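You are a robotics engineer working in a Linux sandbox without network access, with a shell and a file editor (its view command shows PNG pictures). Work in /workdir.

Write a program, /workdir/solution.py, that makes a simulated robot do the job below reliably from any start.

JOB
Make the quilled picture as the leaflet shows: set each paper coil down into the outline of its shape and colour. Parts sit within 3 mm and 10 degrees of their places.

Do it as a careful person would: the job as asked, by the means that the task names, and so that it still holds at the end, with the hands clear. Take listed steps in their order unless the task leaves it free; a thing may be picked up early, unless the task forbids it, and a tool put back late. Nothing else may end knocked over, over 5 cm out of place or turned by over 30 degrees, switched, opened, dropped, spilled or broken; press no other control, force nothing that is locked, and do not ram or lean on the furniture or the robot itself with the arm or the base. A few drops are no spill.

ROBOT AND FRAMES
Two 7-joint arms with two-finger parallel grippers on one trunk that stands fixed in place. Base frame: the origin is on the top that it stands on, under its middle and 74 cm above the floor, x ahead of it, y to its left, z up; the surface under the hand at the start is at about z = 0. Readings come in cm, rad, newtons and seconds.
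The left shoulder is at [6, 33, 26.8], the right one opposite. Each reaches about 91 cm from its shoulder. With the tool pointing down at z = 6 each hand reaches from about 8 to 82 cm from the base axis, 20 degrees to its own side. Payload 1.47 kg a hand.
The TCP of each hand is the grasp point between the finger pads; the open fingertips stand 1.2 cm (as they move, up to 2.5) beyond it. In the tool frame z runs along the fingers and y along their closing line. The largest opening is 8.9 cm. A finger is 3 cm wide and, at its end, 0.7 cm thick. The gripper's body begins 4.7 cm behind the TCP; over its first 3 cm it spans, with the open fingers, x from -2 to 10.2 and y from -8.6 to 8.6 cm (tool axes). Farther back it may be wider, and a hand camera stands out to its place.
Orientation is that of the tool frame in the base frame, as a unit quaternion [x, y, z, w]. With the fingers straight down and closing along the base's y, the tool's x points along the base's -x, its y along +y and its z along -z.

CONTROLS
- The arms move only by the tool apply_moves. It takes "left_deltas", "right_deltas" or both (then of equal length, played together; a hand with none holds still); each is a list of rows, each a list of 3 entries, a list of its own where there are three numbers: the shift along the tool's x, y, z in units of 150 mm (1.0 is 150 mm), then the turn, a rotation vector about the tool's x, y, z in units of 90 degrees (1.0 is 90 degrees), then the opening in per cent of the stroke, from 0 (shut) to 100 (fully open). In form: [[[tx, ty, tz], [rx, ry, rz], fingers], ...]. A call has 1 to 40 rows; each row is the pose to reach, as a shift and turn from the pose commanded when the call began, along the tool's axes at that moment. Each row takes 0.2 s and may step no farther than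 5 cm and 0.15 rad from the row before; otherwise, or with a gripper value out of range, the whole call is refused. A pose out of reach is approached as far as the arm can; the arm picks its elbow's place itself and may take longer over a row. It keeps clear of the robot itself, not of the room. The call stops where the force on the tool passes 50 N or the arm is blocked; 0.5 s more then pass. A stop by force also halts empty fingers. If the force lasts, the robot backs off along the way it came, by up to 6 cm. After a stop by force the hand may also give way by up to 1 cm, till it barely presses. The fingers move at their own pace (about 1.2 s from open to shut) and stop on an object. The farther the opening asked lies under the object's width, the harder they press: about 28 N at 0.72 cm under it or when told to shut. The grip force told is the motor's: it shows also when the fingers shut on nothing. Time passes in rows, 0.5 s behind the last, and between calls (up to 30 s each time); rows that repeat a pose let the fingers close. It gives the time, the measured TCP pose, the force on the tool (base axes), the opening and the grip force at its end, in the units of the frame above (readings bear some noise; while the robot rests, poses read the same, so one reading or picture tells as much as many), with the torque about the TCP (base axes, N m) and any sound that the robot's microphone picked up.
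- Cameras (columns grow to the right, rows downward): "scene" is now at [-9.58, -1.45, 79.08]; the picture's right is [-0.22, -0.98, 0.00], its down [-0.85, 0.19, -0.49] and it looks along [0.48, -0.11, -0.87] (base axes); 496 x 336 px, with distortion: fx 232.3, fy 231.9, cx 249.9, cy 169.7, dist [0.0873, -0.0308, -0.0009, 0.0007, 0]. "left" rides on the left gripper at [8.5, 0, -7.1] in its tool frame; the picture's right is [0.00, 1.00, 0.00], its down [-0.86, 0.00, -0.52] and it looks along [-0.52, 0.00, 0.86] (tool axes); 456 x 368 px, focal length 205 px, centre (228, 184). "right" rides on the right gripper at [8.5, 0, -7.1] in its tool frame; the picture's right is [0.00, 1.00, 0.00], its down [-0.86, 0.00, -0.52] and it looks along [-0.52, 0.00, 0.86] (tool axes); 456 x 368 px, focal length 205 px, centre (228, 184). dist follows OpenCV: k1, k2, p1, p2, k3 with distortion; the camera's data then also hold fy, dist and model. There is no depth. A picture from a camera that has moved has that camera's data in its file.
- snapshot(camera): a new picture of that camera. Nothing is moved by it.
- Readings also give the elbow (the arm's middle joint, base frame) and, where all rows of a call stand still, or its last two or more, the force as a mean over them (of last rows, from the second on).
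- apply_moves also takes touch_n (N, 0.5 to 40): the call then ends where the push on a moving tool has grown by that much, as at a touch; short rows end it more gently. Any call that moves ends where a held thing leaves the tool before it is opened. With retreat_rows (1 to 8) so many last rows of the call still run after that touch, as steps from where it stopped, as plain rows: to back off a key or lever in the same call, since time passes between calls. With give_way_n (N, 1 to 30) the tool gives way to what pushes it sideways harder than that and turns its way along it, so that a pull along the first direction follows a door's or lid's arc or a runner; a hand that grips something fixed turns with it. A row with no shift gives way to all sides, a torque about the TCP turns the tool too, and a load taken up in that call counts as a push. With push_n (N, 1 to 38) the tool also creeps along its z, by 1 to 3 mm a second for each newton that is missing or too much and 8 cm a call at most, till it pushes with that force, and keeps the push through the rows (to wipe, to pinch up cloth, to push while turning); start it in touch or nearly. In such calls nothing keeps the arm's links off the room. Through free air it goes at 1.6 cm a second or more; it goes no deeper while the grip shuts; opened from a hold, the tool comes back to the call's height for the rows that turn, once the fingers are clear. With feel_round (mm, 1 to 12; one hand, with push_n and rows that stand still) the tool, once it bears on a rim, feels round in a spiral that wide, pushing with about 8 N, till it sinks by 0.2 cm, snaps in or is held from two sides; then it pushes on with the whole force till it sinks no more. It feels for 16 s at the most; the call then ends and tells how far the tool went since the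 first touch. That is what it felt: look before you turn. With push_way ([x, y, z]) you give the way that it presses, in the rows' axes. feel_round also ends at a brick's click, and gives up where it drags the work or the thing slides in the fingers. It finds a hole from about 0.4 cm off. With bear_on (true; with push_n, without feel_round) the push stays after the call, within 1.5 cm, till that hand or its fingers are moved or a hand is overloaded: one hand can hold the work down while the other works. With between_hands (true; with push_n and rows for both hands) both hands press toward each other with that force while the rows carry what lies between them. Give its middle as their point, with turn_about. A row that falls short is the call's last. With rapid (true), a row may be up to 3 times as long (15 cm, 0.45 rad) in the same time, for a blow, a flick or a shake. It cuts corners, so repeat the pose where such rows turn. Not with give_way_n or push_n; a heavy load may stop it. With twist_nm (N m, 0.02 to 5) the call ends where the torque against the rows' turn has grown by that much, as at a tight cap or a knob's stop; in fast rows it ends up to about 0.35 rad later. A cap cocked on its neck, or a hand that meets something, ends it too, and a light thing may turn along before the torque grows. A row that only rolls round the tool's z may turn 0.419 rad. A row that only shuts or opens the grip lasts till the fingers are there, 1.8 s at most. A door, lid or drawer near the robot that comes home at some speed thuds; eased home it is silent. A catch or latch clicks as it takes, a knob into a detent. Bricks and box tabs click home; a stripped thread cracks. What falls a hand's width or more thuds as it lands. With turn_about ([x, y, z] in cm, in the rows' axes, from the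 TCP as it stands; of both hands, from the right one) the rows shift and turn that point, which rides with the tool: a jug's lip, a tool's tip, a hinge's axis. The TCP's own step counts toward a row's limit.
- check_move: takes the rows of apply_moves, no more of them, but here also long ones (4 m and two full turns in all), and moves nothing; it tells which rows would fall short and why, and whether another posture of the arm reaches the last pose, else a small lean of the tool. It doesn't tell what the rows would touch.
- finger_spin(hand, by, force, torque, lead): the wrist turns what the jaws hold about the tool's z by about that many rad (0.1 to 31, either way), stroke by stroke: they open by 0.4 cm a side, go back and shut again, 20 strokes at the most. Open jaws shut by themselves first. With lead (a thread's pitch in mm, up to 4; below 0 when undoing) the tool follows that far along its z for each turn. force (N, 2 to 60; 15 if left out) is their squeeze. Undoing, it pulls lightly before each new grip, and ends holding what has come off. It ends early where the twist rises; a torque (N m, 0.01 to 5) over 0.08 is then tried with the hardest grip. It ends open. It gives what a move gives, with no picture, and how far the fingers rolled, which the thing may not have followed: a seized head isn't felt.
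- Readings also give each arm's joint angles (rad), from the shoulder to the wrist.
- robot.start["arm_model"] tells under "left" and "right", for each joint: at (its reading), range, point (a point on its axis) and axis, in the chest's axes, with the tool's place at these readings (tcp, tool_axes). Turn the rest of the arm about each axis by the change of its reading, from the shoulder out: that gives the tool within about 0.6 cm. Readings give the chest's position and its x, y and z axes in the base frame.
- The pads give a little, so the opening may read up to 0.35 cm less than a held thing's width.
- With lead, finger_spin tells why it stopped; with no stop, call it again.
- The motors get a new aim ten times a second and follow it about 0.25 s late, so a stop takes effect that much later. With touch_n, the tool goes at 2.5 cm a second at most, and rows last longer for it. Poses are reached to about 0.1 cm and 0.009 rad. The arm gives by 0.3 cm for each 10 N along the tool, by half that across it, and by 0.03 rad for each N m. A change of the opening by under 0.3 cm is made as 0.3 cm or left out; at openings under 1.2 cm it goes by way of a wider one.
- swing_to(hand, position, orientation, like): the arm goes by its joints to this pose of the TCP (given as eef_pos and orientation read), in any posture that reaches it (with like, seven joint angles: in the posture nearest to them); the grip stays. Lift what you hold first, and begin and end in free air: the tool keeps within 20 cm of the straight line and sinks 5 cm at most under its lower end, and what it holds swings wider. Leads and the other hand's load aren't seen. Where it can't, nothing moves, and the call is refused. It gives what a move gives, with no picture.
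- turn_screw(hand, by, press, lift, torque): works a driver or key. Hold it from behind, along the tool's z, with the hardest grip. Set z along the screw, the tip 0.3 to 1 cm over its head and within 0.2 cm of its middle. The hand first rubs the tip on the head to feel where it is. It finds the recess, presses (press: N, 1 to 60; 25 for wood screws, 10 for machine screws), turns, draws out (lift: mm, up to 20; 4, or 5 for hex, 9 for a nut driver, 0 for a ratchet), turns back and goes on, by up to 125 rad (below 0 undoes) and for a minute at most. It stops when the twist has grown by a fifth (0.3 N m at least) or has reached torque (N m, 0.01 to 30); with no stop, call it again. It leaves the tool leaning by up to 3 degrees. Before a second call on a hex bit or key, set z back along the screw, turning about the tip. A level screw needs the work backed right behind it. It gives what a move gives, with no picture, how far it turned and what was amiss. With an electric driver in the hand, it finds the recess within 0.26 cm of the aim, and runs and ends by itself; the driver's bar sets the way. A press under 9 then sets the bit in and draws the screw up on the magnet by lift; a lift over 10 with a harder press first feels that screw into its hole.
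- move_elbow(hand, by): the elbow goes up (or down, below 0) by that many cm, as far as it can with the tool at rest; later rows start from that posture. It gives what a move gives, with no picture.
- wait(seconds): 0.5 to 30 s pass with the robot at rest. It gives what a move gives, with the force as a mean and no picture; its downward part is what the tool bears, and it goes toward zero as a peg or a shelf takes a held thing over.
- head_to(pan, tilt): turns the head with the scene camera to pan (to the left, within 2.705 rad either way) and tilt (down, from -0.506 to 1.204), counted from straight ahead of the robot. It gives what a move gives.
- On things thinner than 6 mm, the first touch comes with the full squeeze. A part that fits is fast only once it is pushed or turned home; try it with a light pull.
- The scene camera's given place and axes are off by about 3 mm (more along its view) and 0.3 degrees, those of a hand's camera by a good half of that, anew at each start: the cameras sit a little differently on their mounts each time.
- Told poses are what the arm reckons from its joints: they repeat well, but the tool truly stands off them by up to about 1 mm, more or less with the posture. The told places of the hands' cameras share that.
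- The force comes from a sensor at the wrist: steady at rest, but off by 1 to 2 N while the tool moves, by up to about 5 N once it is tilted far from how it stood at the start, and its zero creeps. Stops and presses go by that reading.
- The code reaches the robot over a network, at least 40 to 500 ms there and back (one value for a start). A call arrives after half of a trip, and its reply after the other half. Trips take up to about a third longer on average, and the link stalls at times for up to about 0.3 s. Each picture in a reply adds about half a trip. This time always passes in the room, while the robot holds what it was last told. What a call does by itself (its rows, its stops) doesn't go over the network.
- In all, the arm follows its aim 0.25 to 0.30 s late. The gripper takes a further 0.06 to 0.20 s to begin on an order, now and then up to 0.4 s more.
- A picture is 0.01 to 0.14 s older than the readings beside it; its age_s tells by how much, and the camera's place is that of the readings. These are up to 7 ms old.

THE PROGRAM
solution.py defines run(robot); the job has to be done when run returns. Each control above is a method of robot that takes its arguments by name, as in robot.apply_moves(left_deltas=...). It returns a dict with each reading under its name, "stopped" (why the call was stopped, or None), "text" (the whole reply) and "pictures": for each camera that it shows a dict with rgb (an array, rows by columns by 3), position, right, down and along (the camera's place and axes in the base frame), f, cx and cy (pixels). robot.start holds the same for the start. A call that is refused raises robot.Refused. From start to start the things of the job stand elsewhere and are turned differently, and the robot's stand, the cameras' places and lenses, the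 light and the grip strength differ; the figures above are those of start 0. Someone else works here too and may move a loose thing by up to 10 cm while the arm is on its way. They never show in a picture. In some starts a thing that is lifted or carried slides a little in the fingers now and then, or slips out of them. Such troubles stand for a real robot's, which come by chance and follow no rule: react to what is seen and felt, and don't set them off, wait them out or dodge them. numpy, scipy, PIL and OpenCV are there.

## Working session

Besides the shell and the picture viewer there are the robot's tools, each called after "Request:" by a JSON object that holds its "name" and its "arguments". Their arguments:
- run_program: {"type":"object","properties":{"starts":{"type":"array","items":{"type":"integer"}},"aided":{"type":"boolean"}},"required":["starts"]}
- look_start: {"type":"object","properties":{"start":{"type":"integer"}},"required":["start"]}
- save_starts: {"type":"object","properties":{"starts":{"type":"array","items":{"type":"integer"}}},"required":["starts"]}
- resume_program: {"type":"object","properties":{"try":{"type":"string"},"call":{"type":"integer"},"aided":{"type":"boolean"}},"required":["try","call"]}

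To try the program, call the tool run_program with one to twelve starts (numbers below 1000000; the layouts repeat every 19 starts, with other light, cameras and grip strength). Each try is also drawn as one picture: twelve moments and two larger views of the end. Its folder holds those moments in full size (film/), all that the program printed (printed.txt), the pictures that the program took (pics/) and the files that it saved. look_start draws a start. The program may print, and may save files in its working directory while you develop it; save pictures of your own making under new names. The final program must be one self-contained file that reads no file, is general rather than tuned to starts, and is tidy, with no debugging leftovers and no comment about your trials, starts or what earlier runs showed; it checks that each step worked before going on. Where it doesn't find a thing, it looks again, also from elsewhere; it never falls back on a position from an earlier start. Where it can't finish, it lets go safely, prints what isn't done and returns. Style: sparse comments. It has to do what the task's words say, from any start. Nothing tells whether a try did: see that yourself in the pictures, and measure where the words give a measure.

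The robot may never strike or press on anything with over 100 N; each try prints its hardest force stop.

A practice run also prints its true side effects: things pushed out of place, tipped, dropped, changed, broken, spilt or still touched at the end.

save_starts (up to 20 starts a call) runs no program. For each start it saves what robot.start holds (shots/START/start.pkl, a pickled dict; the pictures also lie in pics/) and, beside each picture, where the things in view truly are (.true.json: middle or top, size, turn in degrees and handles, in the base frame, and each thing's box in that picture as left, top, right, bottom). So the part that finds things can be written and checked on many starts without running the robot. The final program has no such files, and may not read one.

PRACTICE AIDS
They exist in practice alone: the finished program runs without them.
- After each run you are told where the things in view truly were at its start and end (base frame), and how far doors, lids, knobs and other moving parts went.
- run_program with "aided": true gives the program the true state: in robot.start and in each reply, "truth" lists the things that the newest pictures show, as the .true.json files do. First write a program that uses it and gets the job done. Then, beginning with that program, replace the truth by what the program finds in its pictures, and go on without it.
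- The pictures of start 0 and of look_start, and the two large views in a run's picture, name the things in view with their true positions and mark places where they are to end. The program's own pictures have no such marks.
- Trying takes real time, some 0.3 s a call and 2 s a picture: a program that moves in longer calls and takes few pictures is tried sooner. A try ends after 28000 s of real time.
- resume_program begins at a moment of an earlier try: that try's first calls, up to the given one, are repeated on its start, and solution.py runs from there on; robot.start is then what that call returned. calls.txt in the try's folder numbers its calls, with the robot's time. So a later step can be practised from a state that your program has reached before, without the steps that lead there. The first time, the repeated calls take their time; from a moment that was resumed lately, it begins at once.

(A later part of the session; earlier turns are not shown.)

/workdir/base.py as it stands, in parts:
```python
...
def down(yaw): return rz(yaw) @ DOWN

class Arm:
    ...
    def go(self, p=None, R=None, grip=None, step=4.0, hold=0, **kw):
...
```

Request:
{"name": "run_program", "arguments": {"starts": [0]}}

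```text
start 0: the program ran to its end; ended at 156 s after 99 calls; force stops 0; side effects: none; picture: runs/003_start0/film.png
truly, at the start (base frame, cm): framed quilling board middle [34.5, -6.1, 1.6], turned -92.0 degrees; brown round coil middle [38.9, 27.7, 1.3], turned -95.0 degrees; orange petal coil middle [30.1, -39.9, 1.3], turned 112.0 degrees; yellow petal coil middle [42.7, 12.4, 1.3], turned 93.0 degrees; orange petal coil middle [45.5, 20.3, 1.3], turned 106.0 degrees; yellow petal coil middle [31.7, 13.5, 1.3], turned -97.0 degrees; orange petal coil middle [37.1, -32.9, 1.3], turned 88.0 degrees; yellow petal coil middle [36.9, -40.1, 1.3], turned -83.0 degrees; orange petal coil middle [48.3, -9.8, 1.3], turned -118.0 degrees; yellow petal coil middle [46.8, -23.5, 1.3], turned 6.0 degrees; green leaf coil middle [38.4, 13.3, 1.3], turned 77.0 degrees; green leaf coil middle [25.1, 20.9, 1.3], turned -73.0 degrees; purple oval coil middle [43.9, -33.1, 1.3], turned 67.0 degrees; blue wing coil middle [22.4, -30.5, 1.3], turned -99.0 degrees; blue wing coil middle [34.8, -23.5, 1.3], turned -176.0 degrees; pink wing coil middle [38.7, 20.5, 1.3], turned -105.0 degrees
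truly, at the end (base frame, cm): framed quilling board middle [34.5, -6.1, 1.6], turned -92.0 degrees; brown round coil middle [38.9, 27.7, 1.3], turned -95.0 degrees; orange petal coil middle [30.1, -39.9, 1.3], turned 112.0 degrees; yellow petal coil middle [42.7, 12.4, 1.3], turned 93.0 degrees; orange petal coil middle [45.5, 20.3, 1.3], turned 106.0 degrees; yellow petal coil middle [31.7, 13.5, 1.3], turned -97.0 degrees; orange petal coil middle [37.1, -32.9, 1.3], turned 88.0 degrees; yellow petal coil middle [36.9, -40.1, 1.3], turned -83.0 degrees; orange petal coil middle [48.3, -9.8, 1.3], turned -118.0 degrees; yellow petal coil middle [46.8, -23.5, 1.3], turned 6.0 degrees; green leaf coil middle [38.4, 13.3, 1.3], turned 77.0 degrees; green leaf coil middle [25.1, 20.9, 1.3], turned -73.0 degrees; purple oval coil middle [43.9, -33.1, 1.3], turned 67.0 degrees; blue wing coil middle [22.4, -30.5, 1.3], turned -99.0 degrees; blue wing coil middle [34.8, -23.5, 1.3], turned -176.0 degrees; pink wing coil middle [38.7, 20.5, 1.3], turned -105.0 degrees
6, 0.955, 0.002, 0.001]
right_ft_force: [0.0, -0.1, 0.0]
right_moment: [0.02, 0.0, 0.01]
right_gripper_width: 8.87
right_grip_force: 0.0
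right_joint angles: [0.822, -0.719, -0.857, 2.196, -0.522, 1.477, -2.381]
right_elbow: [-2.5, -48.01, 
    [31.02, 27.01, 2.85] [-0.1, 0.2, 0.5]
touch 34.5 6.6 0 0.0 [34.47, 6.63, 5.15] [-0.2, 0.3, 0.3] stopped in row 21 (left hand): the force on the tool changed by as much as was asked; the commanded pose now lies on the row's line, as far along as the tool got 123.4
time: 123.4
left_eef_pos: [34.47, 6.63, 5.15]
left_orientation: [0.0, 1.0, 0.0, 0.0]
left_ft_force: [-0.2, 0.3, 0.3]
left_moment: [-0.04, -0.01, 0.0]
left_gripper_width: 0.0
left_grip_force: 22.0
left_joint angles: [0.382, 0.08, 0.36, 2.545, -0.058, 0.524, -2.353]
left_elbow: [11.99, 28.61, 55.61]
right_eef_pos: [39.99, -45.02, 30.05]
right_orientation: [0.296, 0.955, 0.002, 0.001]
right_ft_force: [-0.2, -0.4, 0.0]
right_moment: [0.06, -0.04, 0.01]
right_gripper_width: 8.87
right_grip_force: 0.0
right_joint angles: [0.822, -0.719, -0.857, 2.196, -0.522, 1.477, -2.381]
right_elbow: [-2.5, -48.0
    [34.47, 6.63, 5.15] [0.0, 0.2, 0.2]
grip 0 0.0 22.7
grip 15 1.27 0.1
grip 20 1.81 0.0
grip 25 2.2 0.2
grip 30 2.68 0.0
grip 35 3.08 0.0
grip 40 3.59 0.1
grip 50 4.48 0.0
grip 70 6.19 0.1
grip 100 8.87 0.0
{'stopped': None, 'text': 'left hand would fall short: row 1 (row 1: joint 7 at its end (1 is at the shoulder); short by 0.2 cm and 0.663 rad; another posture of the arm reaches the last pose)', 'left hand would fall short': 'row 1 (row 1: joint 7 at its end (1 is at the shoulder); short by 0.2 cm and 0.663 rad; another posture of the arm reaches the last pose)', 'pictures': {}}
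{'stopped': None, 'text': "left hand would fall short: row 1 (row 1: the arm would meet the robot's body; short by 2.9 cm and 0.0 rad; no clear posture reaches the last pose from here)", 'left hand would fall short': "row 1 (row 1: the arm would meet the robot's body; short by 2.9 cm and 0.0 rad; no clear posture reaches the last pose from here)", 'pictures': {}}
{'stopped': None, 'text': 'left hand would fall short: row 1 (row 1: the arm is stretched; short by 62.7 cm and 0.0 rad; no clear posture reaches the last pose from here)', 'left hand would fall short': 'row 1 (row 1: the arm is stretched; short by 62.7 cm and 0.0 rad; no clear posture reaches the last pose from here)', 'pictures': {}}
{'stopped': None, 'text': 'every row is in reach', 'every row is in reach': '', 'pictures': {}}
```

```bash
cd /workdir; grep -E "^(touch|    \[|-?[0-9]+ \[)" runs/003_start0/printed.txt | cut -c1-150
```

```text
-25 [38.1, -2.73, 7.99] [0.641, 0.257, 0.201, 2.189, -0.077, 0.7, -2.686] [15.3, 24.71, 53.8] 2.64 None
0 [38.49, -1.05, 8.01] [0.661, 0.227, 0.148, 2.229, -0.052, 0.684, -2.299] [14.69, 25.2, 54.2] 2.64 None
45 [37.36, 1.79, 8.02] [0.707, 0.147, 0.077, 2.335, -0.017, 0.656, -1.562] [12.91, 26.51, 55.01] 2.64 None
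90 [34.5, 3.03, 7.99] [0.759, 0.066, 0.052, 2.443, -0.007, 0.63, -0.754] [10.98, 27.91, 55.7] 2.64 None
135 [31.65, 1.79, 7.99] [0.81, 0.04, 0.072, 2.475, -0.009, 0.625, 0.105] [10.1, 28.12, 55.88] 2.64 None
180 [30.56, -0.98, 8.0] [0.862, 0.084, 0.084, 2.419, -0.016, 0.641, 0.956] [10.69, 26.92, 55.61] 2.64 None
225 [31.68, -3.85, 8.03] [1.004, 0.169, -0.04, 2.304, 0.012, 0.674, 1.738] [11.59, 24.58, 54.78] 2.64 None
270 [34.56, -5.02, 7.99] [1.052, 0.243, -0.126, 2.206, 0.045, 0.696, 2.463] [12.63, 22.79, 54.01] 2.64 None
270 [34.47, -15.99, 7.99] [1.117, 0.499, -0.08, 1.813, 0.051, 0.833, 2.58] [14.49, 16.5, 50.01] 2.64 None
225 [31.61, -14.81, 8.05] [1.018, 0.428, 0.066, 1.925, -0.035, 0.792, 1.885] [14.61, 18.38, 51.31] 2.64 None
180 [30.47, -11.96, 7.99] [0.885, 0.347, 0.197, 2.056, -0.101, 0.749, 1.145] [14.6, 20.9, 52.58] 2.64 None
135 [31.64, -9.13, 7.98] [0.723, 0.304, 0.311, 2.135, -0.147, 0.721, 0.342] [15.11, 22.91, 53.3] 2.64 None
90 [34.47, -7.99, 7.98] [0.562, 0.333, 0.415, 2.107, -0.201, 0.738, -0.463] [16.79, 23.7, 52.9] 2.64 None
45 [37.37, -9.18, 8.0] [0.471, 0.426, 0.492, 1.995, -0.283, 0.787, -1.23] [19.41, 23.43, 51.58] 2.64 None
0 [38.53, -12.01, 7.97] [0.4, 0.553, 0.618, 1.854, -0.414, 0.866, -1.923] [22.41, 22.81, 49.5] 2.64 None
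-25 [38.16, -13.73, 8.02] [0.375, 0.618, 0.691, 1.792, -0.49, 0.909, -2.293] [23.6, 22.51, 48.31] 2.64 None
touch 28 -7.7 0 0.0 [28.0, -7.7, 4.5] [-0.1, 0.5, 0.8] stopped in row 16 (left hand): the force on the tool changed by as much as was asked; the comma
    [28.0, -7.7, 4.5] [-0.2, 0.3, 0.3]
touch 28 -7.7 20 1.81 [27.96, -7.65, 5.23] [0.1, 0.0, 0.6] stopped in row 4 (left hand): the force on the tool changed by as much as was asked; the co
    [27.96, -7.65, 5.23] [0.1, 0.1, 0.5]
touch 20 0 0 0.0 [20.09, -0.11, 4.02] [0.0, 0.6, 1.3] stopped in row 2 (left hand): the force on the tool changed by as much as was asked; the command
    [20.1, -0.03, 4.03] [-0.1, 0.1, 0.5]
touch 31 27 0 0.0 [30.98, 27.05, 2.94] [0.2, 0.2, 0.6] stopped in row 24 (left hand): the force on the tool changed by as much as was asked; the comma
    [30.98, 27.05, 2.94] [0.1, 0.2, 0.4]
touch 31 27 25 2.2 [31.01, 26.99, 3.0] [-0.2, 0.2, 0.6] stopped in row 21 (left hand): the force on the tool changed by as much as was asked; the comm
    [31.02, 26.99, 3.0] [-0.2, 0.1, 0.6]
touch 31 27 50 4.48 [31.03, 27.01, 2.85] [-0.1, 0.2, 0.5] stopped in row 24 (left hand): the force on the tool changed by as much as was asked; the co
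    [31.02, 27.01, 2.85] [-0.1, 0.2, 0.5]
touch 34.5 6.6 0 0.0 [34.47, 6.63, 5.15] [-0.2, 0.3, 0.3] stopped in row 21 (left hand): the force on the tool changed by as much as was asked; the co
    [34.47, 6.63, 5.15] [0.0, 0.2, 0.2]
```

```bash
cd /workdir && cat > dev.py <<'EOF'
import pickle, numpy as np, cv2, math
from scipy.spatial.transform import Rotation as Rot
def cam(p):
    return np.array(p['position'],float), np.array([p['right'],p['down'],p['along']],float), p['f'], p['cx'], p['cy']
def proj(p, X):
    c,R,f,cx,cy=cam(p)
    q=(X-c)@R.T
    return np.stack([cx+f*q[...,0]/q[...,2], cy+f*q[...,1]/q[...,2]],-1), q[...,2]
def ortho(p, x0,x1,y0,y1,z,res,off=0.0):
    # rows: x descending, cols: y descending
    xs=np.arange(x1,x0,-res); ys=np.arange(y1,y0,-res)
    X=np.stack(np.broadcast_arrays(xs[:,None],ys[None,:],z),-1)
    uv,d=proj(p,X); uv=(uv+off).astype(np.float32)
    im=cv2.remap(p['rgb'],uv[...,0],uv[...,1],cv2.INTER_CUBIC)
    ok=(d>0)&(uv[...,0]>1)&(uv[...,0]<454)&(uv[...,1]>1)&(uv[...,1]<215)
    return im,ok
def save(n,im): cv2.imwrite('/workdir/v/'+n+'.png',np.clip(im,0,255).astype(np.uint8)[...,::-1])
EOF
python3 -c "
from dev import *
log=pickle.load(open('runs/003_start0/log.pkl','rb'))
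P=[l[3]['pictures']['left'] for l in log if l[0]=='board']
for l in log[:16:3]:
    r=l[2]; R=Rot.from_quat(r['left_orientation']).as_matrix(); p=l[3]['pictures']['left']
    print(R.T@(p['position']-np.array(r['left_eef_pos'])), R.T@p['along'], R.T@p['right'])
out=[]
for z in (2.0,2.7):
    A=[];W=[]
    for p in P:
        im,ok=ortho(p,23,46,-20.5,8.5,z,0.04,-0.5); A.append(np.where(ok[...,None],im,np.nan).astype(np.float32))
    out.append(np.nan_to_num(np.nanmean(A,0))*1.3)
save('a',np.hstack(out))
T=[l[3]['pictures']['left']['rgb'] for l in log if l[0]=='touch']
save('b',np.hstack([cv2.resize(t[130:330,128:328],None,fx=2,fy=2,interpolation=cv2.INTER_CUBIC)*1.5 for t in T[:3]]))
"
```

```text
[ 8.55860211  0.02182333 -7.03377236] [-0.51755746 -0.00124416  0.85562884] [-5.09120446e-04  1.00003271e+00  1.24750747e-03]
[ 8.50999157  0.0100253  -7.05807644] [-0.51631193  0.00183579  0.8564705 ] [ 1.72051099e-07  9.99999484e-01 -2.24328025e-03]
[ 8.49014035 -0.03415741 -7.01259938] [-5.17400555e-01 -4.69225464e-04  8.55774068e-01] [-7.74745270e-04  1.00000027e+00  4.03400402e-05]
[ 8.52186379e+00  4.29866530e-03 -7.00577042e+00] [-0.51814597 -0.0010465   0.85536033] [8.54097375e-05 9.99992453e-01 1.23562185e-03]
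[ 8.49998848  0.02407353 -7.07407353] [-5.15979171e-01 -5.63053990e-04  8.56663054e-01] [-9.28575315e-04  1.00000137e+00  9.86259905e-05]
[ 8.53461431  0.01044702 -7.04298583] [-0.51635947 -0.00090568  0.85638674] [-2.70690349e-04  9.99998241e-01  8.86238659e-04]<string>:13: RuntimeWarning: Mean of empty slice
```

View /workdir/v/a.png

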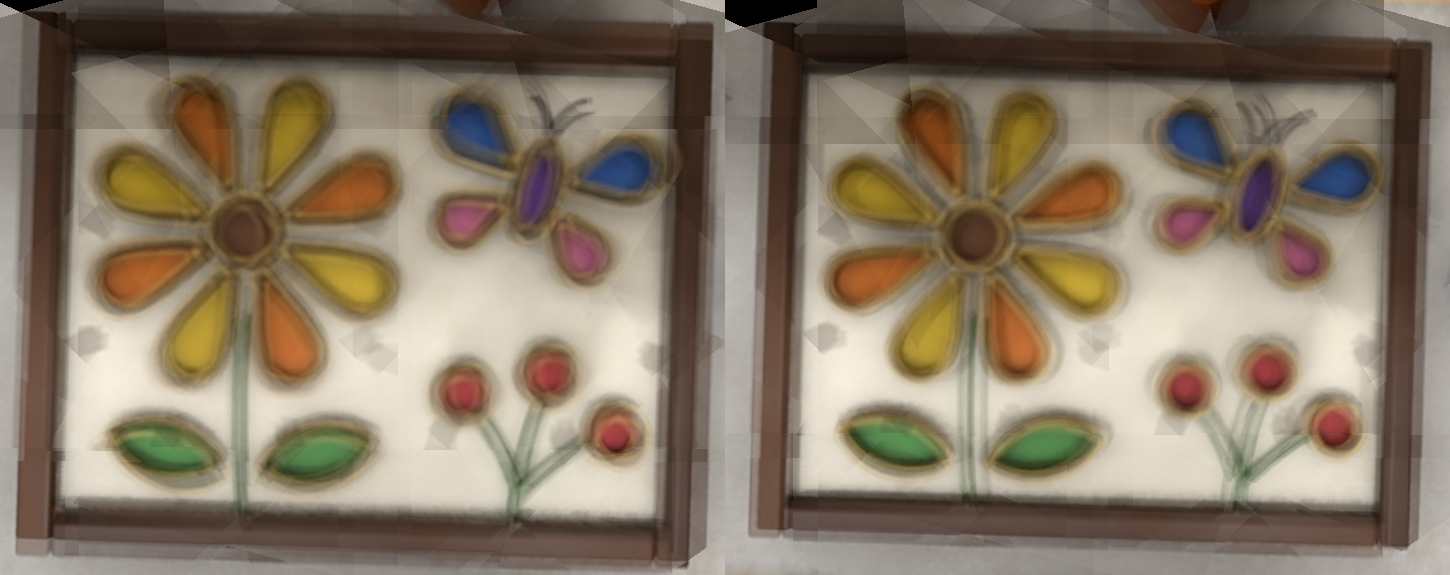

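View /workdir/v/b.png

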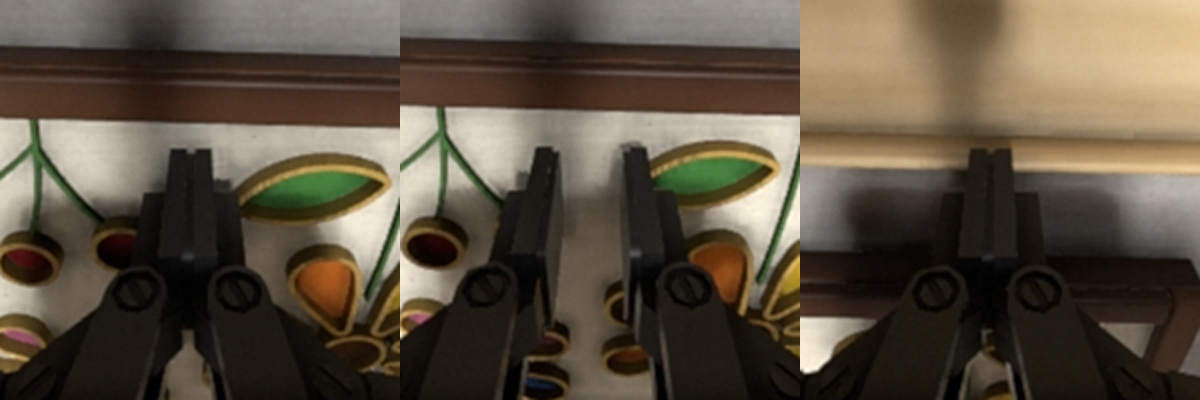

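```bash
cd /workdir && python3 -c "
from dev import *
log=pickle.load(open('runs/003_start0/log.pkl','rb'))
P=[l[3]['pictures']['left'] for l in log if l[0]=='board']
for i,p in enumerate(P): print(i,p['position'])
a,_=ortho(P[4],30,44,-8,6,2.7,0.02,-0.5)
b,_=ortho(P[10],30,44,-19,-5,2.7,0.02,-0.5)
save('a',np.hstack([a,b])*1.3)
"
```

```text
0 [30.36  0.93 15.02]
1 [29.95 -0.97 15.01]
2 [31.27 -4.21 15.07]
3 [34.46 -5.47 15.06]
4 [37.63 -4.19 15.06]
5 [39.01 -1.01 15.04]
6 [37.68  2.16 15.04]
7 [34.52  3.47 15.05]
8 [34.46 -7.5  15.05]
9 [37.66 -8.79 15.04]
10 [ 38.94 -11.99  15.07]
11 [ 37.56 -15.2   15.04]
12 [ 34.47 -16.51  15.03]
13 [ 31.26 -15.19  15.  ]
14 [ 29.96 -12.03  15.01]
15 [ 30.41 -10.13  15.05]
```

View /workdir/v/a.png

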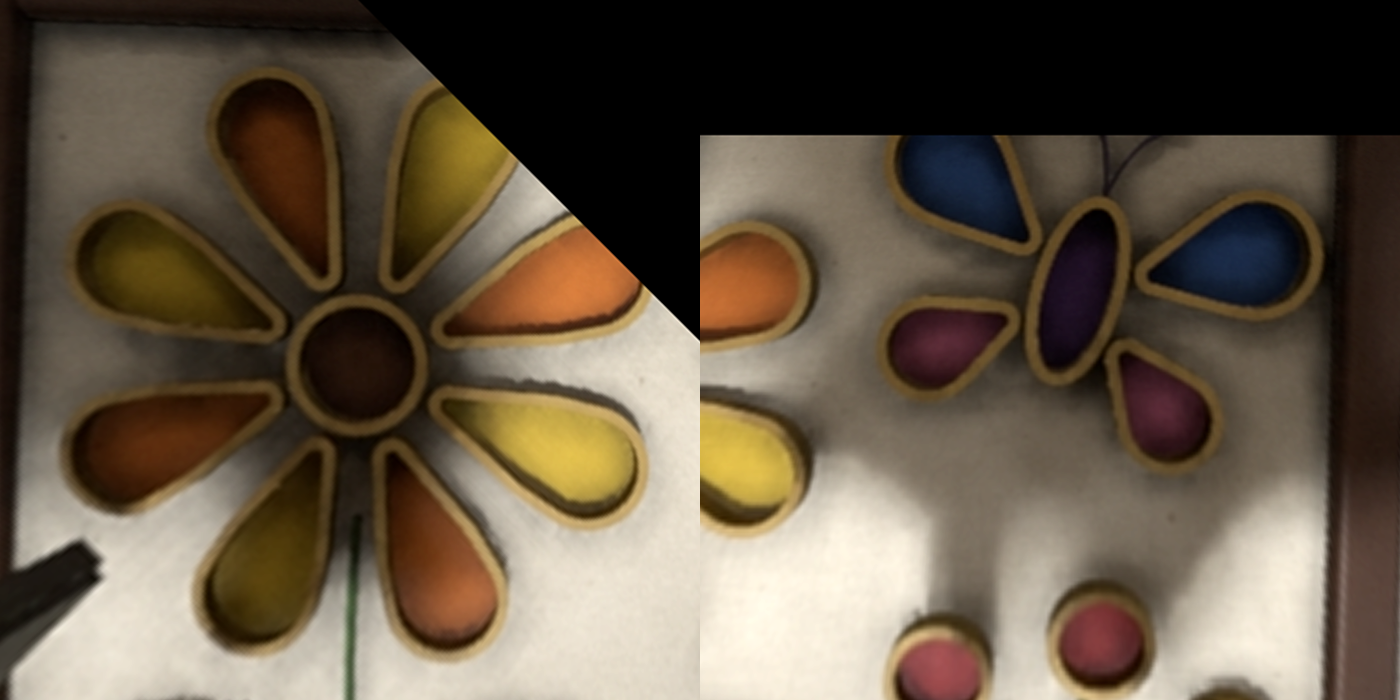

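```bash
cd /workdir && cat > geo.py <<'EOF'
from dev import *
from scipy.special import erf
from scipy.optimize import least_squares
from scipy import ndimage
def rz(a):
    c, s = math.cos(a), math.sin(a)
    return np.array([[c, -s, 0], [s, c, 0], [0, 0, 1.0]])
def outline(form, L, W, grow=0.0, n=48):
    a=np.linspace(0,2*np.pi,720,endpoint=False)+1e-4
    N=np.stack([np.cos(a),np.sin(a)],1)
    if form=='drop':
        r=W/2; P=np.array([L/2-r,0])+r*N
        P[(N@[-L/2,0])>(P*N).sum(1)]=[-L/2,0]
    elif form=='oval':
        P=N*[L*L/4,W*W/4]; P/=np.sqrt((P*N).sum(1))[:,None]
    else:
        R=(L*L+W*W)/(4*W); s=np.sign(N[:,1])
        P=R*N; P[:,1]-=s*(R-W/2)
        tip=np.abs(P[:,0])>L/2
        P[tip]=np.stack([np.sign(N[tip,0])*L/2,0*s[tip]],1)
    P=P+grow*N
    Q=np.vstack([P,P[:1]]); NN=np.vstack([N,N[:1]])
    s=np.r_[0,np.cumsum(np.linalg.norm(np.diff(Q,axis=0),axis=1)+1e-9)]
    t=(np.arange(n)+0.5)*s[-1]/n
    P=np.stack([np.interp(t,s,Q[:,k]) for k in (0,1)],1)
    N=np.stack([np.interp(t,s,NN[:,k]) for k in (0,1)],1)
    return P,N/np.linalg.norm(N,axis=1)[:,None]
def sample(img,uv):
    sh=uv.shape[:-1]; uv=uv.reshape(-1,sh[-1],2).astype(np.float32)
    return cv2.remap(img,uv[...,0],uv[...,1],cv2.INTER_CUBIC,borderMode=cv2.BORDER_REPLICATE).reshape(*sh,-1)
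def project(c,R,f,X):
    q=(X-c)@R.T
    return np.array([227.5,183.5])+f*q[...,:2]/q[...,2:]
EOF
cat > ba.py <<'EOF'
from geo import *
import sys
log=pickle.load(open('runs/003_start0/log.pkl','rb'))
V=[l[3]['pictures']['left'] for l in log if l[0]=='board']
yaw=math.radians(-92); c0=np.array([34.5,-6.1])
def tb(col,row):
    p=np.array([46-row*0.04, 8.5-(col-725)*0.04])-c0
    return rz(-yaw)[:2,:2]@p
K={'brown':['oval',2.3,2.3],'petal':['drop',4.2,2.0],'leaf':['leaf',4.2,1.8],'body':['oval',3.4,1.3],'blue':['drop',3.3,2.1],'pink':['drop',2.5,1.6],'red':['oval',1.6,1.6]}
fc=tb(975,236)
S=[['brown',*fc,0]]
for k in range(8):
    a=math.radians(22.5+45*k); S.append(['petal',fc[0]+3.85*math.cos(a),fc[1]+3.85*math.sin(a),a])
def seg(kind,a,b):
    a,b=tb(*a),tb(*b); S.append([kind,*((a+b)/2),math.atan2(*(b-a)[::-1])])
seg('leaf',(845,426),(948,458)); seg('leaf',(994,462),(1100,433)); seg('body',(1248,234),(1272,156))
seg('blue',(1226,172),(1168,112)); seg('blue',(1299,187),(1376,170)); seg('pink',(1220,210),(1162,236)); seg('pink',(1284,230),(1319,279))
for p in ((1185,388),(1267,371),(1333,427)): S.append(['red',*tb(*p),0])
kinds=list(K)
x0=np.r_[np.zeros(6), np.array([s[1:] for s in S]).ravel(), np.array([K[k][1:] for k in kinds]).ravel(), 2.7, np.zeros(len(V)*6)]
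def model(x):
    sl=x[6:6+57].reshape(-1,3); dims=x[63:77].reshape(-1,2)
    O={k:outline(K[k][0],dims[i,0],dims[i,1] if k not in('brown','red') else dims[i,0],0.17,32) for i,k in enumerate(kinds)}
    P=[];N=[]
    for s,(u,v,a) in zip(S,sl):
        R=rz(yaw+a)[:2,:2]; p,n=O[s[0]]
        P.append(p@R.T+c0+rz(yaw)[:2,:2]@[u,v]); N.append(n@R.T)
    P=np.vstack(P); N=np.vstack(N)
    return np.c_[P,np.full(len(P),x[77])],np.c_[N,np.zeros(len(P))]
def view(x,i):
    c,R,f,_,_=cam(V[i]); e=x[78+6*i:84+6*i]
    return c+R.T@x[:3]+e[:3], Rot.from_rotvec(x[3:6]+e[3:]).as_matrix()@R, f
def measure(x,i,rng):
    X,N=model(x); c,R,f=view(x,i); img=V[i]['rgb'].astype(np.float32)
    uv=project(c,R,f,X); T=np.cross([0,0,1],N)
    t=project(c,R,f,X+0.01*T)-uv; m=np.stack([t[:,1],-t[:,0]],1); m/=np.linalg.norm(m,axis=1)[:,None]
    h=((project(c,R,f,X+0.12*N)-uv)*m).sum(1); m*=np.sign(h)[:,None]; h=np.abs(h)
    ok=(uv[:,0]>8)&(uv[:,0]<447)&(uv[:,1]>8)&(uv[:,1]<205)&(h>1.0)
    idx=np.nonzero(ok)[0]; uv,m,h=uv[ok],m[ok],h[ok]
    d=np.arange(-rng,rng+0.01,0.25)
    def at(o): return sample(img,uv[:,None]+m[:,None]*(d[None]+o[:,None])[...,None])
    ctr=at(0*h); ti=at(-h+0.8); to=at(h-0.8); bi=at(-h-0.8); bo=at(h+0.8)
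    ch=ctr/ctr.sum(-1,keepdims=True)
    tan=np.exp(-((ch-[0.44,0.355,0.205])**2).sum(-1)/(2*0.035**2))
    sc=np.sqrt(np.linalg.norm(ti-bi,axis=-1)*np.linalg.norm(to-bo,axis=-1))*tan*(ctr.sum(-1)>np.minimum(bi.sum(-1),bo.sum(-1)))
    k=sc.argmax(1).clip(1,len(d)-2); r=np.arange(len(k))
    a,b,cc=sc[r,k-1],sc[r,k],sc[r,k+1]
    off=d[k]+0.25*np.clip(0.5*(a-cc)/(a-2*b+cc-1e-9),-1,1)
    g=b>8
    return idx[g],(uv+m*off[:,None])[g],m[g]
x=x0.copy()
from scipy.sparse import lil_matrix
for it,rng in enumerate((6,5,4,3,2,1.5)):
    M=[measure(x,i,rng) for i in range(len(V))]
    def res(x):
        X,_=model(x); out=[]
        for i,(idx,t,m) in enumerate(M):
            out.append(((project(*view(x,i),X[idx])-t)*m).sum(1))
        e=x[78:].reshape(-1,6)
        return np.concatenate(out+[(e[:,:3]/0.02).ravel(),(e[:,3:]/0.001).ravel(),x[:3]/0.5,x[3:6]/0.005,(x[6:77]-x0[6:77])*0.1,[(x[77]-2.7)/0.1]])
    r=least_squares(res,x,loss='soft_l1',f_scale=0.4,x_scale='jac',max_nfev=6); x=r.x
    print(it,len(r.fun),np.median(np.abs(r.fun)),x[:3].round(3),np.degrees(x[3:6]).round(2),x[77].round(3))
for s,v in zip(S,x[6:63].reshape(-1,3)): print(s[0],v[:2].round(3),round(math.degrees(v[2]),1), 'rel', (v[:2]-x[6:8]).round(3), round(np.linalg.norm(v[:2]-x[6:8]),3))
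print(dict(zip(kinds,x[63:77].reshape(-1,2).round(3).tolist())))
print(x[78:].reshape(-1,6)[:,:3].round(3).T)
pickle.dump((x,S,K),open('ba.pkl','wb'))
out=[]
for z in (2.1,x[77]):
    A=[]
    for i,p in enumerate(V):
        c,R,f=view(x,i); q=dict(p,position=c,right=R[0],down=R[1],along=R[2])
        im,ok=ortho(q,23,46,-20.5,8.5,z,0.04,-0.5); A.append(np.where(ok[...,None],im,np.nan).astype(np.float32))
    out.append(np.nan_to_num(np.nanmedian(A,0))*1.3)
save('a',np.hstack(out))
EOF
time python3 ba.py 2>&1 | grep -v Warn
```

```text
  out.append(np.nan_to_num(np.nanmedian(A,0))*1.3)
0 5650 0.9309848805030378 [ 0.098 -0.004 -0.032] [-0.01 -0.36 -0.17] 2.687
1 5797 0.35685476414776435 [ 0.101 -0.006 -0.029] [-0.01 -0.32 -0.12] 2.693
2 5789 0.36009935143453004 [ 0.101 -0.006 -0.029] [-0.01 -0.32 -0.12] 2.693
3 5784 0.35946691828224886 [ 0.101 -0.006 -0.029] [-0.01 -0.32 -0.12] 2.693
4 5758 0.357526168050259 [ 0.101 -0.006 -0.029] [-0.01 -0.32 -0.12] 2.693
5 5743 0.35498568112462203 [ 0.101 -0.006 -0.029] [-0.01 -0.32 -0.12] 2.693
brown [-4.761  1.929] 44.4 rel [0. 0.] 0.0
petal [-1.182  3.409] 22.7 rel [3.579 1.48 ] 3.873
petal [-3.293  5.471] 67.9 rel [1.469 3.542] 3.835
petal [-6.239  5.45 ] 112.8 rel [-1.478  3.521] 3.819
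petal [-8.306  3.359] 158.0 rel [-3.545  1.43 ] 3.823
petal [-8.293  0.428] 202.8 rel [-3.532 -1.501] 3.837
petal [-6.187 -1.62 ] 247.9 rel [-1.426 -3.549] 3.824
petal [-3.254 -1.631] 292.8 rel [ 1.508 -3.559] 3.866
petal [-1.164  0.459] 337.9 rel [ 3.598 -1.47 ] 3.886
leaf [-7.576 -6.575] -14.3 rel [-2.815 -8.504] 8.958
leaf [-1.61  -6.547] 14.7 rel [ 3.151 -8.475] 9.042
body [6.533 3.953] 75.2 rel [11.295  2.024] 11.474
blue [4.28  6.019] 137.0 rel [9.041 4.09 ] 9.923
blue [9.506 4.648] 13.4 rel [14.268  2.72 ] 14.525
pink [3.989 2.85 ] -157.0 rel [8.751 0.921] 8.799
pink [8.216 1.734] -51.9 rel [12.977 -0.194] 12.978
red [ 4.01  -3.977] 29.8 rel [ 8.772 -5.906] 10.574
red [ 7.269 -3.155] -22.6 rel [12.03  -5.083] 13.06
red [ 9.958 -5.33 ] -24.8 rel [14.719 -7.258] 16.411
{'brown': [2.286, 2.3], 'petal': [4.264, 2.042], 'leaf': [4.134, 1.714], 'body': [3.289, 1.266], 'blue': [3.257, 2.072], 'pink': [2.432, 1.567], 'red': [1.619, 1.6]}
[[ 0.03  -0.001 -0.018 -0.031 -0.009  0.007  0.031  0.062  0.047  0.018
   0.006 -0.014 -0.053 -0.023 -0.003  0.007]
 [-0.026 -0.016 -0.03  -0.055 -0.109 -0.1   -0.081 -0.053  0.024 -0.022
  -0.023 -0.033 -0.004  0.042  0.071  0.052]
 [ 0.009  0.03   0.006 -0.029 -0.03  -0.04   0.009 -0.038 -0.003  0.018
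   0.039  0.05  -0.005 -0.003 -0.028 -0.023]]
real	0m12.937s
user	0m11.687s
sys	0m1.304s
```

View /workdir/v/a.png

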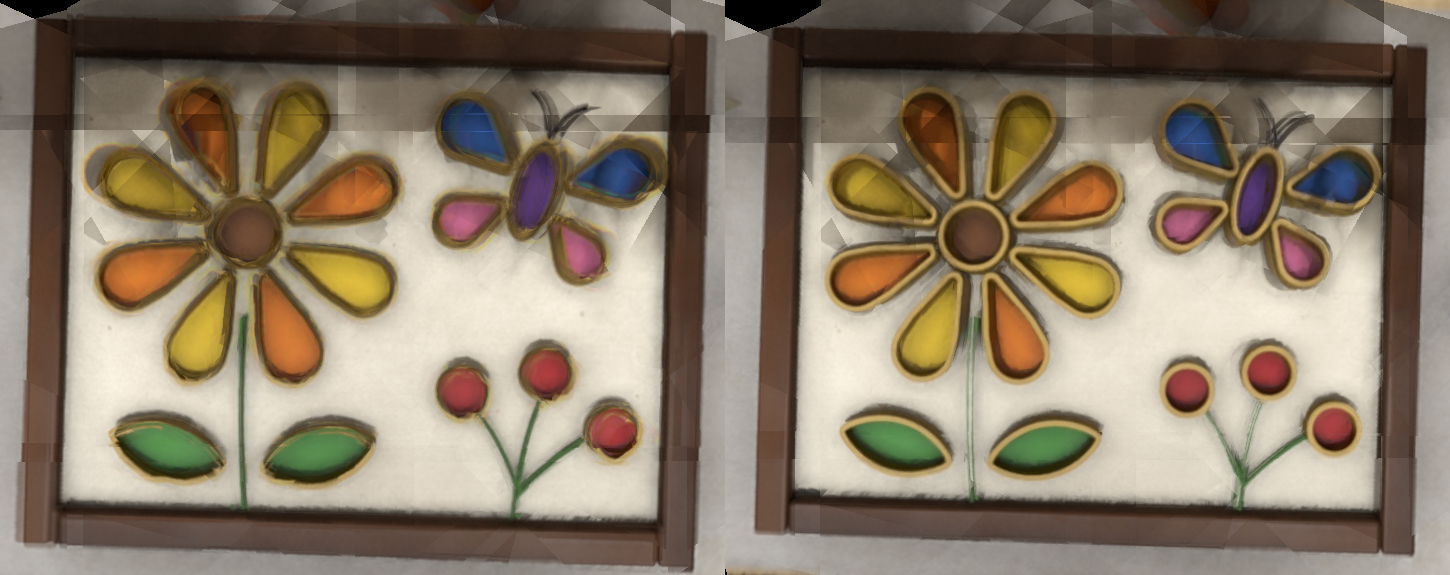

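```bash
cd /workdir && cat >> geo.py <<'EOF'
def gauss(res,x,steps,eps=1e-4,scale=0.4,nrob=None):
    for _ in range(steps):
        r=res(x); J=np.stack([(res(x+eps*e)-r)/eps for e in np.eye(len(x))],1)
        w=1/(1+(r/scale)**2)
        if nrob is not None: w[nrob:]=1
        x=x-np.linalg.solve(J.T@(J*w[:,None])+1e-6*np.eye(len(x)),J.T@(w*r))
    return x,res(x)
EOF
python3 - <<'EOF'
s=open('/workdir/ba.py').read()
s=s.replace("np.zeros(len(V)*6)]","np.zeros(len(V)*6),np.zeros(4)]")
s=s.replace("e=x[78:].reshape(-1,6)","e=x[78:-4].reshape(-1,6)").replace("x[78:].reshape(-1,6)[:,:3]","x[78:-4].reshape(-1,6)[:,:3]")
s=s.replace("as_matrix()@R, f\n","as_matrix()@R, np.r_[f,x[-4:]]\n")
s=s.replace("def measure(","""def project(c,R,f,X):
    q=(X-c)@R.T; q=q[...,:2]/q[...,2:]
    return np.array([227.5,183.5])+f[2:4]+(f[0]+f[1])*q*(1+f[4]*(q*q).sum(-1,keepdims=True))
def measure(""")
s=s.replace("[(x[77]-2.7)/0.1]])","[(x[77]-2.7)/0.1],x[-4:]*float(sys.argv[1])])")
s=s.replace("r=least_squares(res,x,loss='soft_l1',f_scale=0.4,x_scale='jac',max_nfev=6); x=r.x","x,rr=gauss(res,x,3,nrob=sum(len(m[0]) for m in M))")
s=s.replace("len(r.fun),np.median(np.abs(r.fun))","len(rr),np.median(np.abs(rr)).round(3),x[-4:].round(3)")
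open('/workdir/ba.py','w').write(s)
EOF
python3 ba.py 0.01 2>&1 | grep -v -i -e Warn -e append | sed -n '5,6p;26,40p'; python3 ba.py 1e5 2>&1 | grep -v -i -e Warn -e append | tail -n +6
```

```text
4 4628 0.254 [-1.247e+00 -4.500e-02 -1.042e+00  1.000e-03] [ 0.233 -0.049 -0.11 ] [-0.01 -0.06  0.1 ] 2.693
5 5375 0.331 [-0.919 -0.064 -0.942  0.001] [ 0.231 -0.042 -0.13 ] [-0.01 -0.07  0.1 ] 2.692
{'brown': [3.744, 2.3], 'petal': [4.438, 2.064], 'leaf': [4.192, 1.761], 'body': [3.356, 1.275], 'blue': [3.371, 2.078], 'pink': [2.58, 1.576], 'red': [1.181, 1.6]}
[[ 0.001 -0.     0.003 -0.     0.003 -0.003 -0.006  0.005  0.004 -0.01
  -0.001  0.012 -0.009  0.005 -0.001 -0.003]
 [-0.008 -0.008  0.002  0.011 -0.01   0.008 -0.001  0.004  0.008 -0.011
   0.004 -0.007 -0.009  0.003  0.014 -0.001]
 [ 0.001  0.006 -0.005 -0.006  0.003  0.     0.009 -0.012 -0.006  0.001
  -0.003  0.005 -0.005  0.002  0.004  0.006]]
5 4965 0.253 [ 0. -0. -0.  0.] [ 0.237 -0.036 -0.192] [ 0.21 -0.06  0.09] 2.69
brown [-4.841  1.924] -19.8 rel [0. 0.] 0.0
petal [-1.288  3.419] 22.8 rel [3.553 1.495] 3.855
petal [-3.384  5.485] 67.7 rel [1.457 3.561] 3.847
petal [-6.338  5.471] 113.2 rel [-1.496  3.546] 3.849
petal [-8.397  3.371] 157.8 rel [-3.556  1.447] 3.839
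petal [-8.374  0.434] 202.7 rel [-3.532 -1.49 ] 3.834
petal [-6.278 -1.63 ] 247.8 rel [-1.437 -3.554] 3.834
petal [-3.348 -1.615] 292.8 rel [ 1.493 -3.54 ] 3.842
petal [-1.27   0.479] 337.9 rel [ 3.572 -1.446] 3.853
leaf [-7.678 -6.692] -14.7 rel [-2.837 -8.617] 9.072
leaf [-1.679 -6.654] 15.4 rel [ 3.163 -8.578] 9.143
body [6.556 3.996] 75.4 rel [11.398  2.072] 11.584
blue [4.31  6.055] 137.7 rel [9.152 4.13 ] 10.04
blue [9.526 4.699] 13.3 rel [14.368  2.774] 14.633
pink [4.038 2.908] -156.8 rel [8.879 0.984] 8.933
pink [8.222 1.815] -52.5 rel [13.063 -0.109] 13.063
red [ 3.924 -3.99 ] -12.0 rel [ 8.766 -5.915] 10.574
red [ 7.269 -3.14 ] -33.1 rel [12.111 -5.065] 13.127
red [10.034 -5.394] 21.8 rel [14.876 -7.318] 16.578
{'brown': [2.288, 2.3], 'petal': [4.439, 2.063], 'leaf': [4.193, 1.763], 'body': [3.354, 1.274], 'blue': [3.369, 2.078], 'pink': [2.581, 1.575], 'red': [3.922, 1.6]}
[[ 0.    -0.001  0.003 -0.     0.003 -0.002 -0.006  0.005  0.002 -0.011
  -0.001  0.012 -0.007  0.006 -0.001 -0.002]
 [-0.006 -0.007  0.001  0.01  -0.01   0.008 -0.002  0.004  0.009 -0.011
   0.002 -0.008 -0.008  0.004  0.014 -0.001]
 [ 0.005  0.006 -0.004 -0.005 -0.     0.003  0.009 -0.011 -0.002  0.004
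  -0.004  0.    -0.012  0.001  0.003  0.007]]
```

```bash
cd /workdir && sed -i "s/R=rz(yaw+a)\[:2,:2\]; p,n=O/R=rz(yaw+(a if s[0] not in ('brown','red') else 0))[:2,:2]; p,n=O/" ba.py && python3 ba.py 1e5 2>&1 | grep -v -i -e Warn -e append | sed -n '6,26p' | cut -c1-250
python3 - <<'EOF'
from geo import *
import json
rows={}
tiles=[]
for s in range(19):
    st=pickle.load(open(f'shots/{s}/start.pkl','rb'))
    for c in ('left','right'):
        p=st['pictures'][c]; img=p['rgb'].astype(np.float32)
        T=json.load(open(f'shots/{s}/pics/000_{c}.true.json'))['things']
        mats=[];cols=[]
        for t in T:
            if 'board' in t['name'] or t['foot_top_z'][0]<0.4: continue
            X=np.array(t['centre']); uv,d=proj(p,X)
            if not(8<uv[0]<448 and 8<uv[1]<200): continue
            g=np.stack(np.meshgrid(np.arange(-2,3),np.arange(-2,3)),-1).reshape(1,-1,2)
            cols.append((t['name'].split()[0],np.median(sample(img,uv+g)[0],0)))
            a=np.linspace(0,6.28,16); ring=np.c_[X[0]+3*np.cos(a),X[1]+3*np.sin(a),0.5+0*a]
            mats.append(np.median(sample(img,proj(p,ring)[0][None])[0],0))
        if not mats: continue
        m=np.median(mats,0); 
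        rows.setdefault('mat',[]).append(m)
        for n,v in cols: rows.setdefault(n,[]).append(v/m)
np.set_printoptions(precision=2,suppress=True,linewidth=150)
m=np.array(rows.pop('mat')); print('mat',m.mean(1).min(),m.mean(1).max(),(m[:,0]/m[:,1]).min(),(m[:,0]/m[:,1]).max(),(m[:,2]/m[:,1]).min(),(m[:,2]/m[:,1]).max())
for n,v in rows.items():
    v=np.array(v); ch=v/v.sum(1,keepdims=True)
    hsv=cv2.cvtColor((v/2).astype(np.float32)[None],cv2.COLOR_RGB2HSV)[0]
    print(n,len(v),np.median(ch,0),ch.std(0),'hue',np.percentile(hsv[:,0],[0,5,50,95,100]),'sat',np.percentile(hsv[:,1],[0,5,50,95,100]),'val',np.percentile(hsv[:,2]*2,[0,50,100]))
EOF
```

```text
5 5692 0.22 [ 0. -0. -0.  0.] [ 0.237 -0.044 -0.192] [ 0.23 -0.06  0.1 ] 2.69
brown [-4.839  1.924] 0.0 rel [0. 0.] 0.0
petal [-1.286  3.42 ] 22.7 rel [3.553 1.495] 3.855
petal [-3.384  5.486] 67.7 rel [1.455 3.562] 3.847
petal [-6.34   5.471] 113.2 rel [-1.501  3.547] 3.851
petal [-8.4    3.371] 157.8 rel [-3.561  1.447] 3.844
petal [-8.375  0.433] 202.8 rel [-3.536 -1.491] 3.837
petal [-6.278 -1.632] 247.8 rel [-1.439 -3.556] 3.836
petal [-3.347 -1.618] 292.8 rel [ 1.492 -3.542] 3.843
petal [-1.269  0.477] 337.9 rel [ 3.57  -1.447] 3.852
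leaf [-7.677 -6.693] -14.7 rel [-2.838 -8.618] 9.073
leaf [-1.677 -6.654] 15.4 rel [ 3.162 -8.578] 9.142
body [6.556 3.996] 75.4 rel [11.395  2.072] 11.582
blue [4.31  6.056] 137.7 rel [9.148 4.132] 10.038
blue [9.526 4.7  ] 13.3 rel [14.364  2.775] 14.63
pink [4.037 2.908] -156.8 rel [8.876 0.984] 8.931
pink [8.222 1.815] -52.4 rel [13.061 -0.109] 13.061
red [ 4.012 -4.021] 0.0 rel [ 8.85  -5.945] 10.662
red [ 7.308 -3.196] 0.0 rel [12.147 -5.12 ] 13.182
red [10.02  -5.381] 0.0 rel [14.859 -7.305] 16.558
{'brown': [2.267, 2.3], 'petal': [4.437, 2.064], 'leaf': [4.194, 1.761], 'body': [3.351, 1.274], 'blue': [3.367, 2.078], 'pink': [2.579, 1.575], 'red': [1.654, 1.6]}
mat 89.25179 181.89314 0.9531941 1.1190883 0.9063388 1.0483184
brown 17 [0.45 0.31 0.24] [0.01 0.   0.01] hue [16.93 17.88 19.75 21.85 22.61] sat [0.43 0.43 0.47 0.5  0.51] val [0.47 0.53 0.67]
yellow 83 [0.49 0.4  0.11] [0.01 0.01 0.02] hue [42.72 44.1  46.12 47.96 49.56] sat [0.66 0.73 0.79 0.85 0.92] val [0.48 0.79 1.3 ]
orange 94 [0.58 0.29 0.12] [0.02 0.01 0.01] hue [19.14 19.79 21.35 23.22 24.37] sat [0.73 0.75 0.79 0.83 0.9 ] val [0.51 0.78 1.04]
green 25 [0.26 0.49 0.25] [0.01 0.01 0.01] hue [112.46 114.39 117.57 121.01 124.76] sat [0.45 0.46 0.49 0.55 0.56] val [0.39 0.52 0.72]
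purple 30 [0.31 0.22 0.48] [0.01 0.01 0.01] hue [254.87 259.51 261.14 263.18 270.09] sat [0.5  0.51 0.55 0.59 0.6 ] val [0.36 0.55 0.68]
blue 39 [0.16 0.28 0.57] [0.01 0.01 0.02] hue [221.33 221.38 222.46 224.05 225.37] sat [0.65 0.67 0.72 0.78 0.82] val [0.4  0.72 0.9 ]
pink 20 [0.45 0.22 0.33] [0.01 0.01 0.  ] hue [329.18 329.96 331.91 334.65 335.57] sat [0.44 0.47 0.51 0.52 0.56] val [0.74 0.98 1.2 ]
```

```bash
cd /workdir && cat > explore3.py <<'EOF'
def run(robot):
    L = Arm(robot, 'left'); Rr = Arm(robot, 'right')
    truth = robot.start['truth']
    log = []
    def snap(name, A):
        r = robot.snapshot(camera=A.side)
        log.append((name, A.side, A.last, r, A.p.copy(), A.R.copy()))
        return r
    def yawgo(A, p, yaw, **kw):
        y0 = getattr(A, 'yaw', 0.0); p0 = A.p.copy()
        n = max(1, math.ceil(abs(yaw - y0) / 3.0))
        for k in range(1, n + 1):
            r = A.go(p0 + (np.array(p) - p0) * k / n, down(y0 + (yaw - y0) * k / n), **kw)
        A.yaw = yaw
        return r
    def err(A, tag):
        r = A.last
        e = np.array(r[A.side + '_eef_pos']) - A.p
        w = Rot.from_matrix(Rot.from_quat(r[A.side + '_orientation']).as_matrix() @ A.R.T).as_rotvec()
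        print(tag, 'err', e.round(3), np.degrees(w).round(2), 'F', r[A.side + '_ft_force'], 'w', r[A.side + '_gripper_width'], r[A.side + '_grip_force'], r['time'], r['stopped'])
    def find(name, ysign):
        return [t for t in truth if t['name'].startswith(name) and (t['centre'][1] + 6) * ysign > 12][0]
    def tryout(A, name, ysign, flip=0):
        t = find(name, ysign); c = np.array(t['centre']); a = math.radians(t['yaw'])
        sh = (t['size'][0] - t['size'][1]) / 2 if ('petal' in t['name'] or 'wing' in t['name']) else 0
        g = c + sh * np.array([math.cos(a), math.sin(a), 0])
        az = math.atan2(c[1] - 33 * ysign, c[0] - 6)
        opts = [a + k * math.pi for k in range(-3, 4)]
        mid = az + ysign * math.pi
        opts.sort(key=lambda y: abs(y - mid)); yaw = opts[flip]
        w = t['size'][1]; back = np.array([math.cos(yaw), math.sin(yaw), 0])
        op = (w + 1.4) / 0.0887
        yawgo(A, [*(g + 6 * back)[:2], 7], yaw, grip=op); snap(name + ':over', A)
        A.go([g[0], g[1], 6]); snap(name + ':above', A)
        A.go([g[0], g[1], 3.8], hold=1); err(A, name + ' down'); snap(name + ':open', A)
        A.go(grip=(w - 0.4) / 0.0887, hold=3); err(A, name + ' shut'); snap(name + ':shut', A)
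        A.go([g[0], g[1], 7]); err(A, name + ' up'); snap(name + ':up', A)
        A.go([g[0], g[1], 4.2])
        r = A.go([g[0], g[1], 3.5], step=0.05, touch_n=2); err(A, name + ' touch')
        print(r['text'][-300:])
        A.p[2] = r[A.side + '_eef_pos'][2]
        A.go(grip=(w + 0.4) / 0.0887, hold=2); err(A, name + ' open')
        A.go([g[0], g[1], 8])
    Rr.go([40, -45, 25], down(-0.6)); Rr.yaw = -0.6
    for deg in (-20, 70, 160, 250):
        yawgo(L, [34.5, -6, 9], math.radians(deg), grip=35); err(L, 'spin'); snap('spin', L)
    yawgo(L, [36, -3, 6], math.radians(100)); err(L, 'fine0')
    for d in ([.02, 0, 0], [.02, 0, 0], [.02, 0, 0], [-.02, 0, 0], [-.02, 0, 0], [0, .03, 0], [0, .03, 0], [0, -.03, 0], [0, 0, 0], [0, 0, 0], [0, 0, -.3], [0, 0, -.3], [0, 0, .6], [0, 0, -.6], [0, 0, .6], [0, 0, -.6], [.1, 0, 0], [-.1, 0, 0]):
        L.go(L.p + d); err(L, 'fine %s' % d)
    r = robot.wait(seconds=2); L.last = r; err(L, 'wait')
    L.go(L.p + [0, 0, 3])
    tryout(L, 'yellow', 1); tryout(L, 'orange', 1, 1); tryout(L, 'green', 1); tryout(L, 'pink', 1); tryout(L, 'brown', 1)
    yawgo(L, [30, 35, 22], 1.0)
    yawgo(Rr, [34.5, -20, 12], -0.6)
    for deg in (20, -70, -160, -250):
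        yawgo(Rr, [34.5, -6, 9], math.radians(deg), grip=35); err(Rr, 'spin'); snap('spin', Rr)
    tryout(Rr, 'blue', -1); tryout(Rr, 'purple', -1)
    Rr.go(Rr.p + [0, 0, 10])
    pickle.dump(log, open('log.pkl', 'wb'))
EOF
cat base.py explore3.py > solution.py
```

```text
(no output)
```

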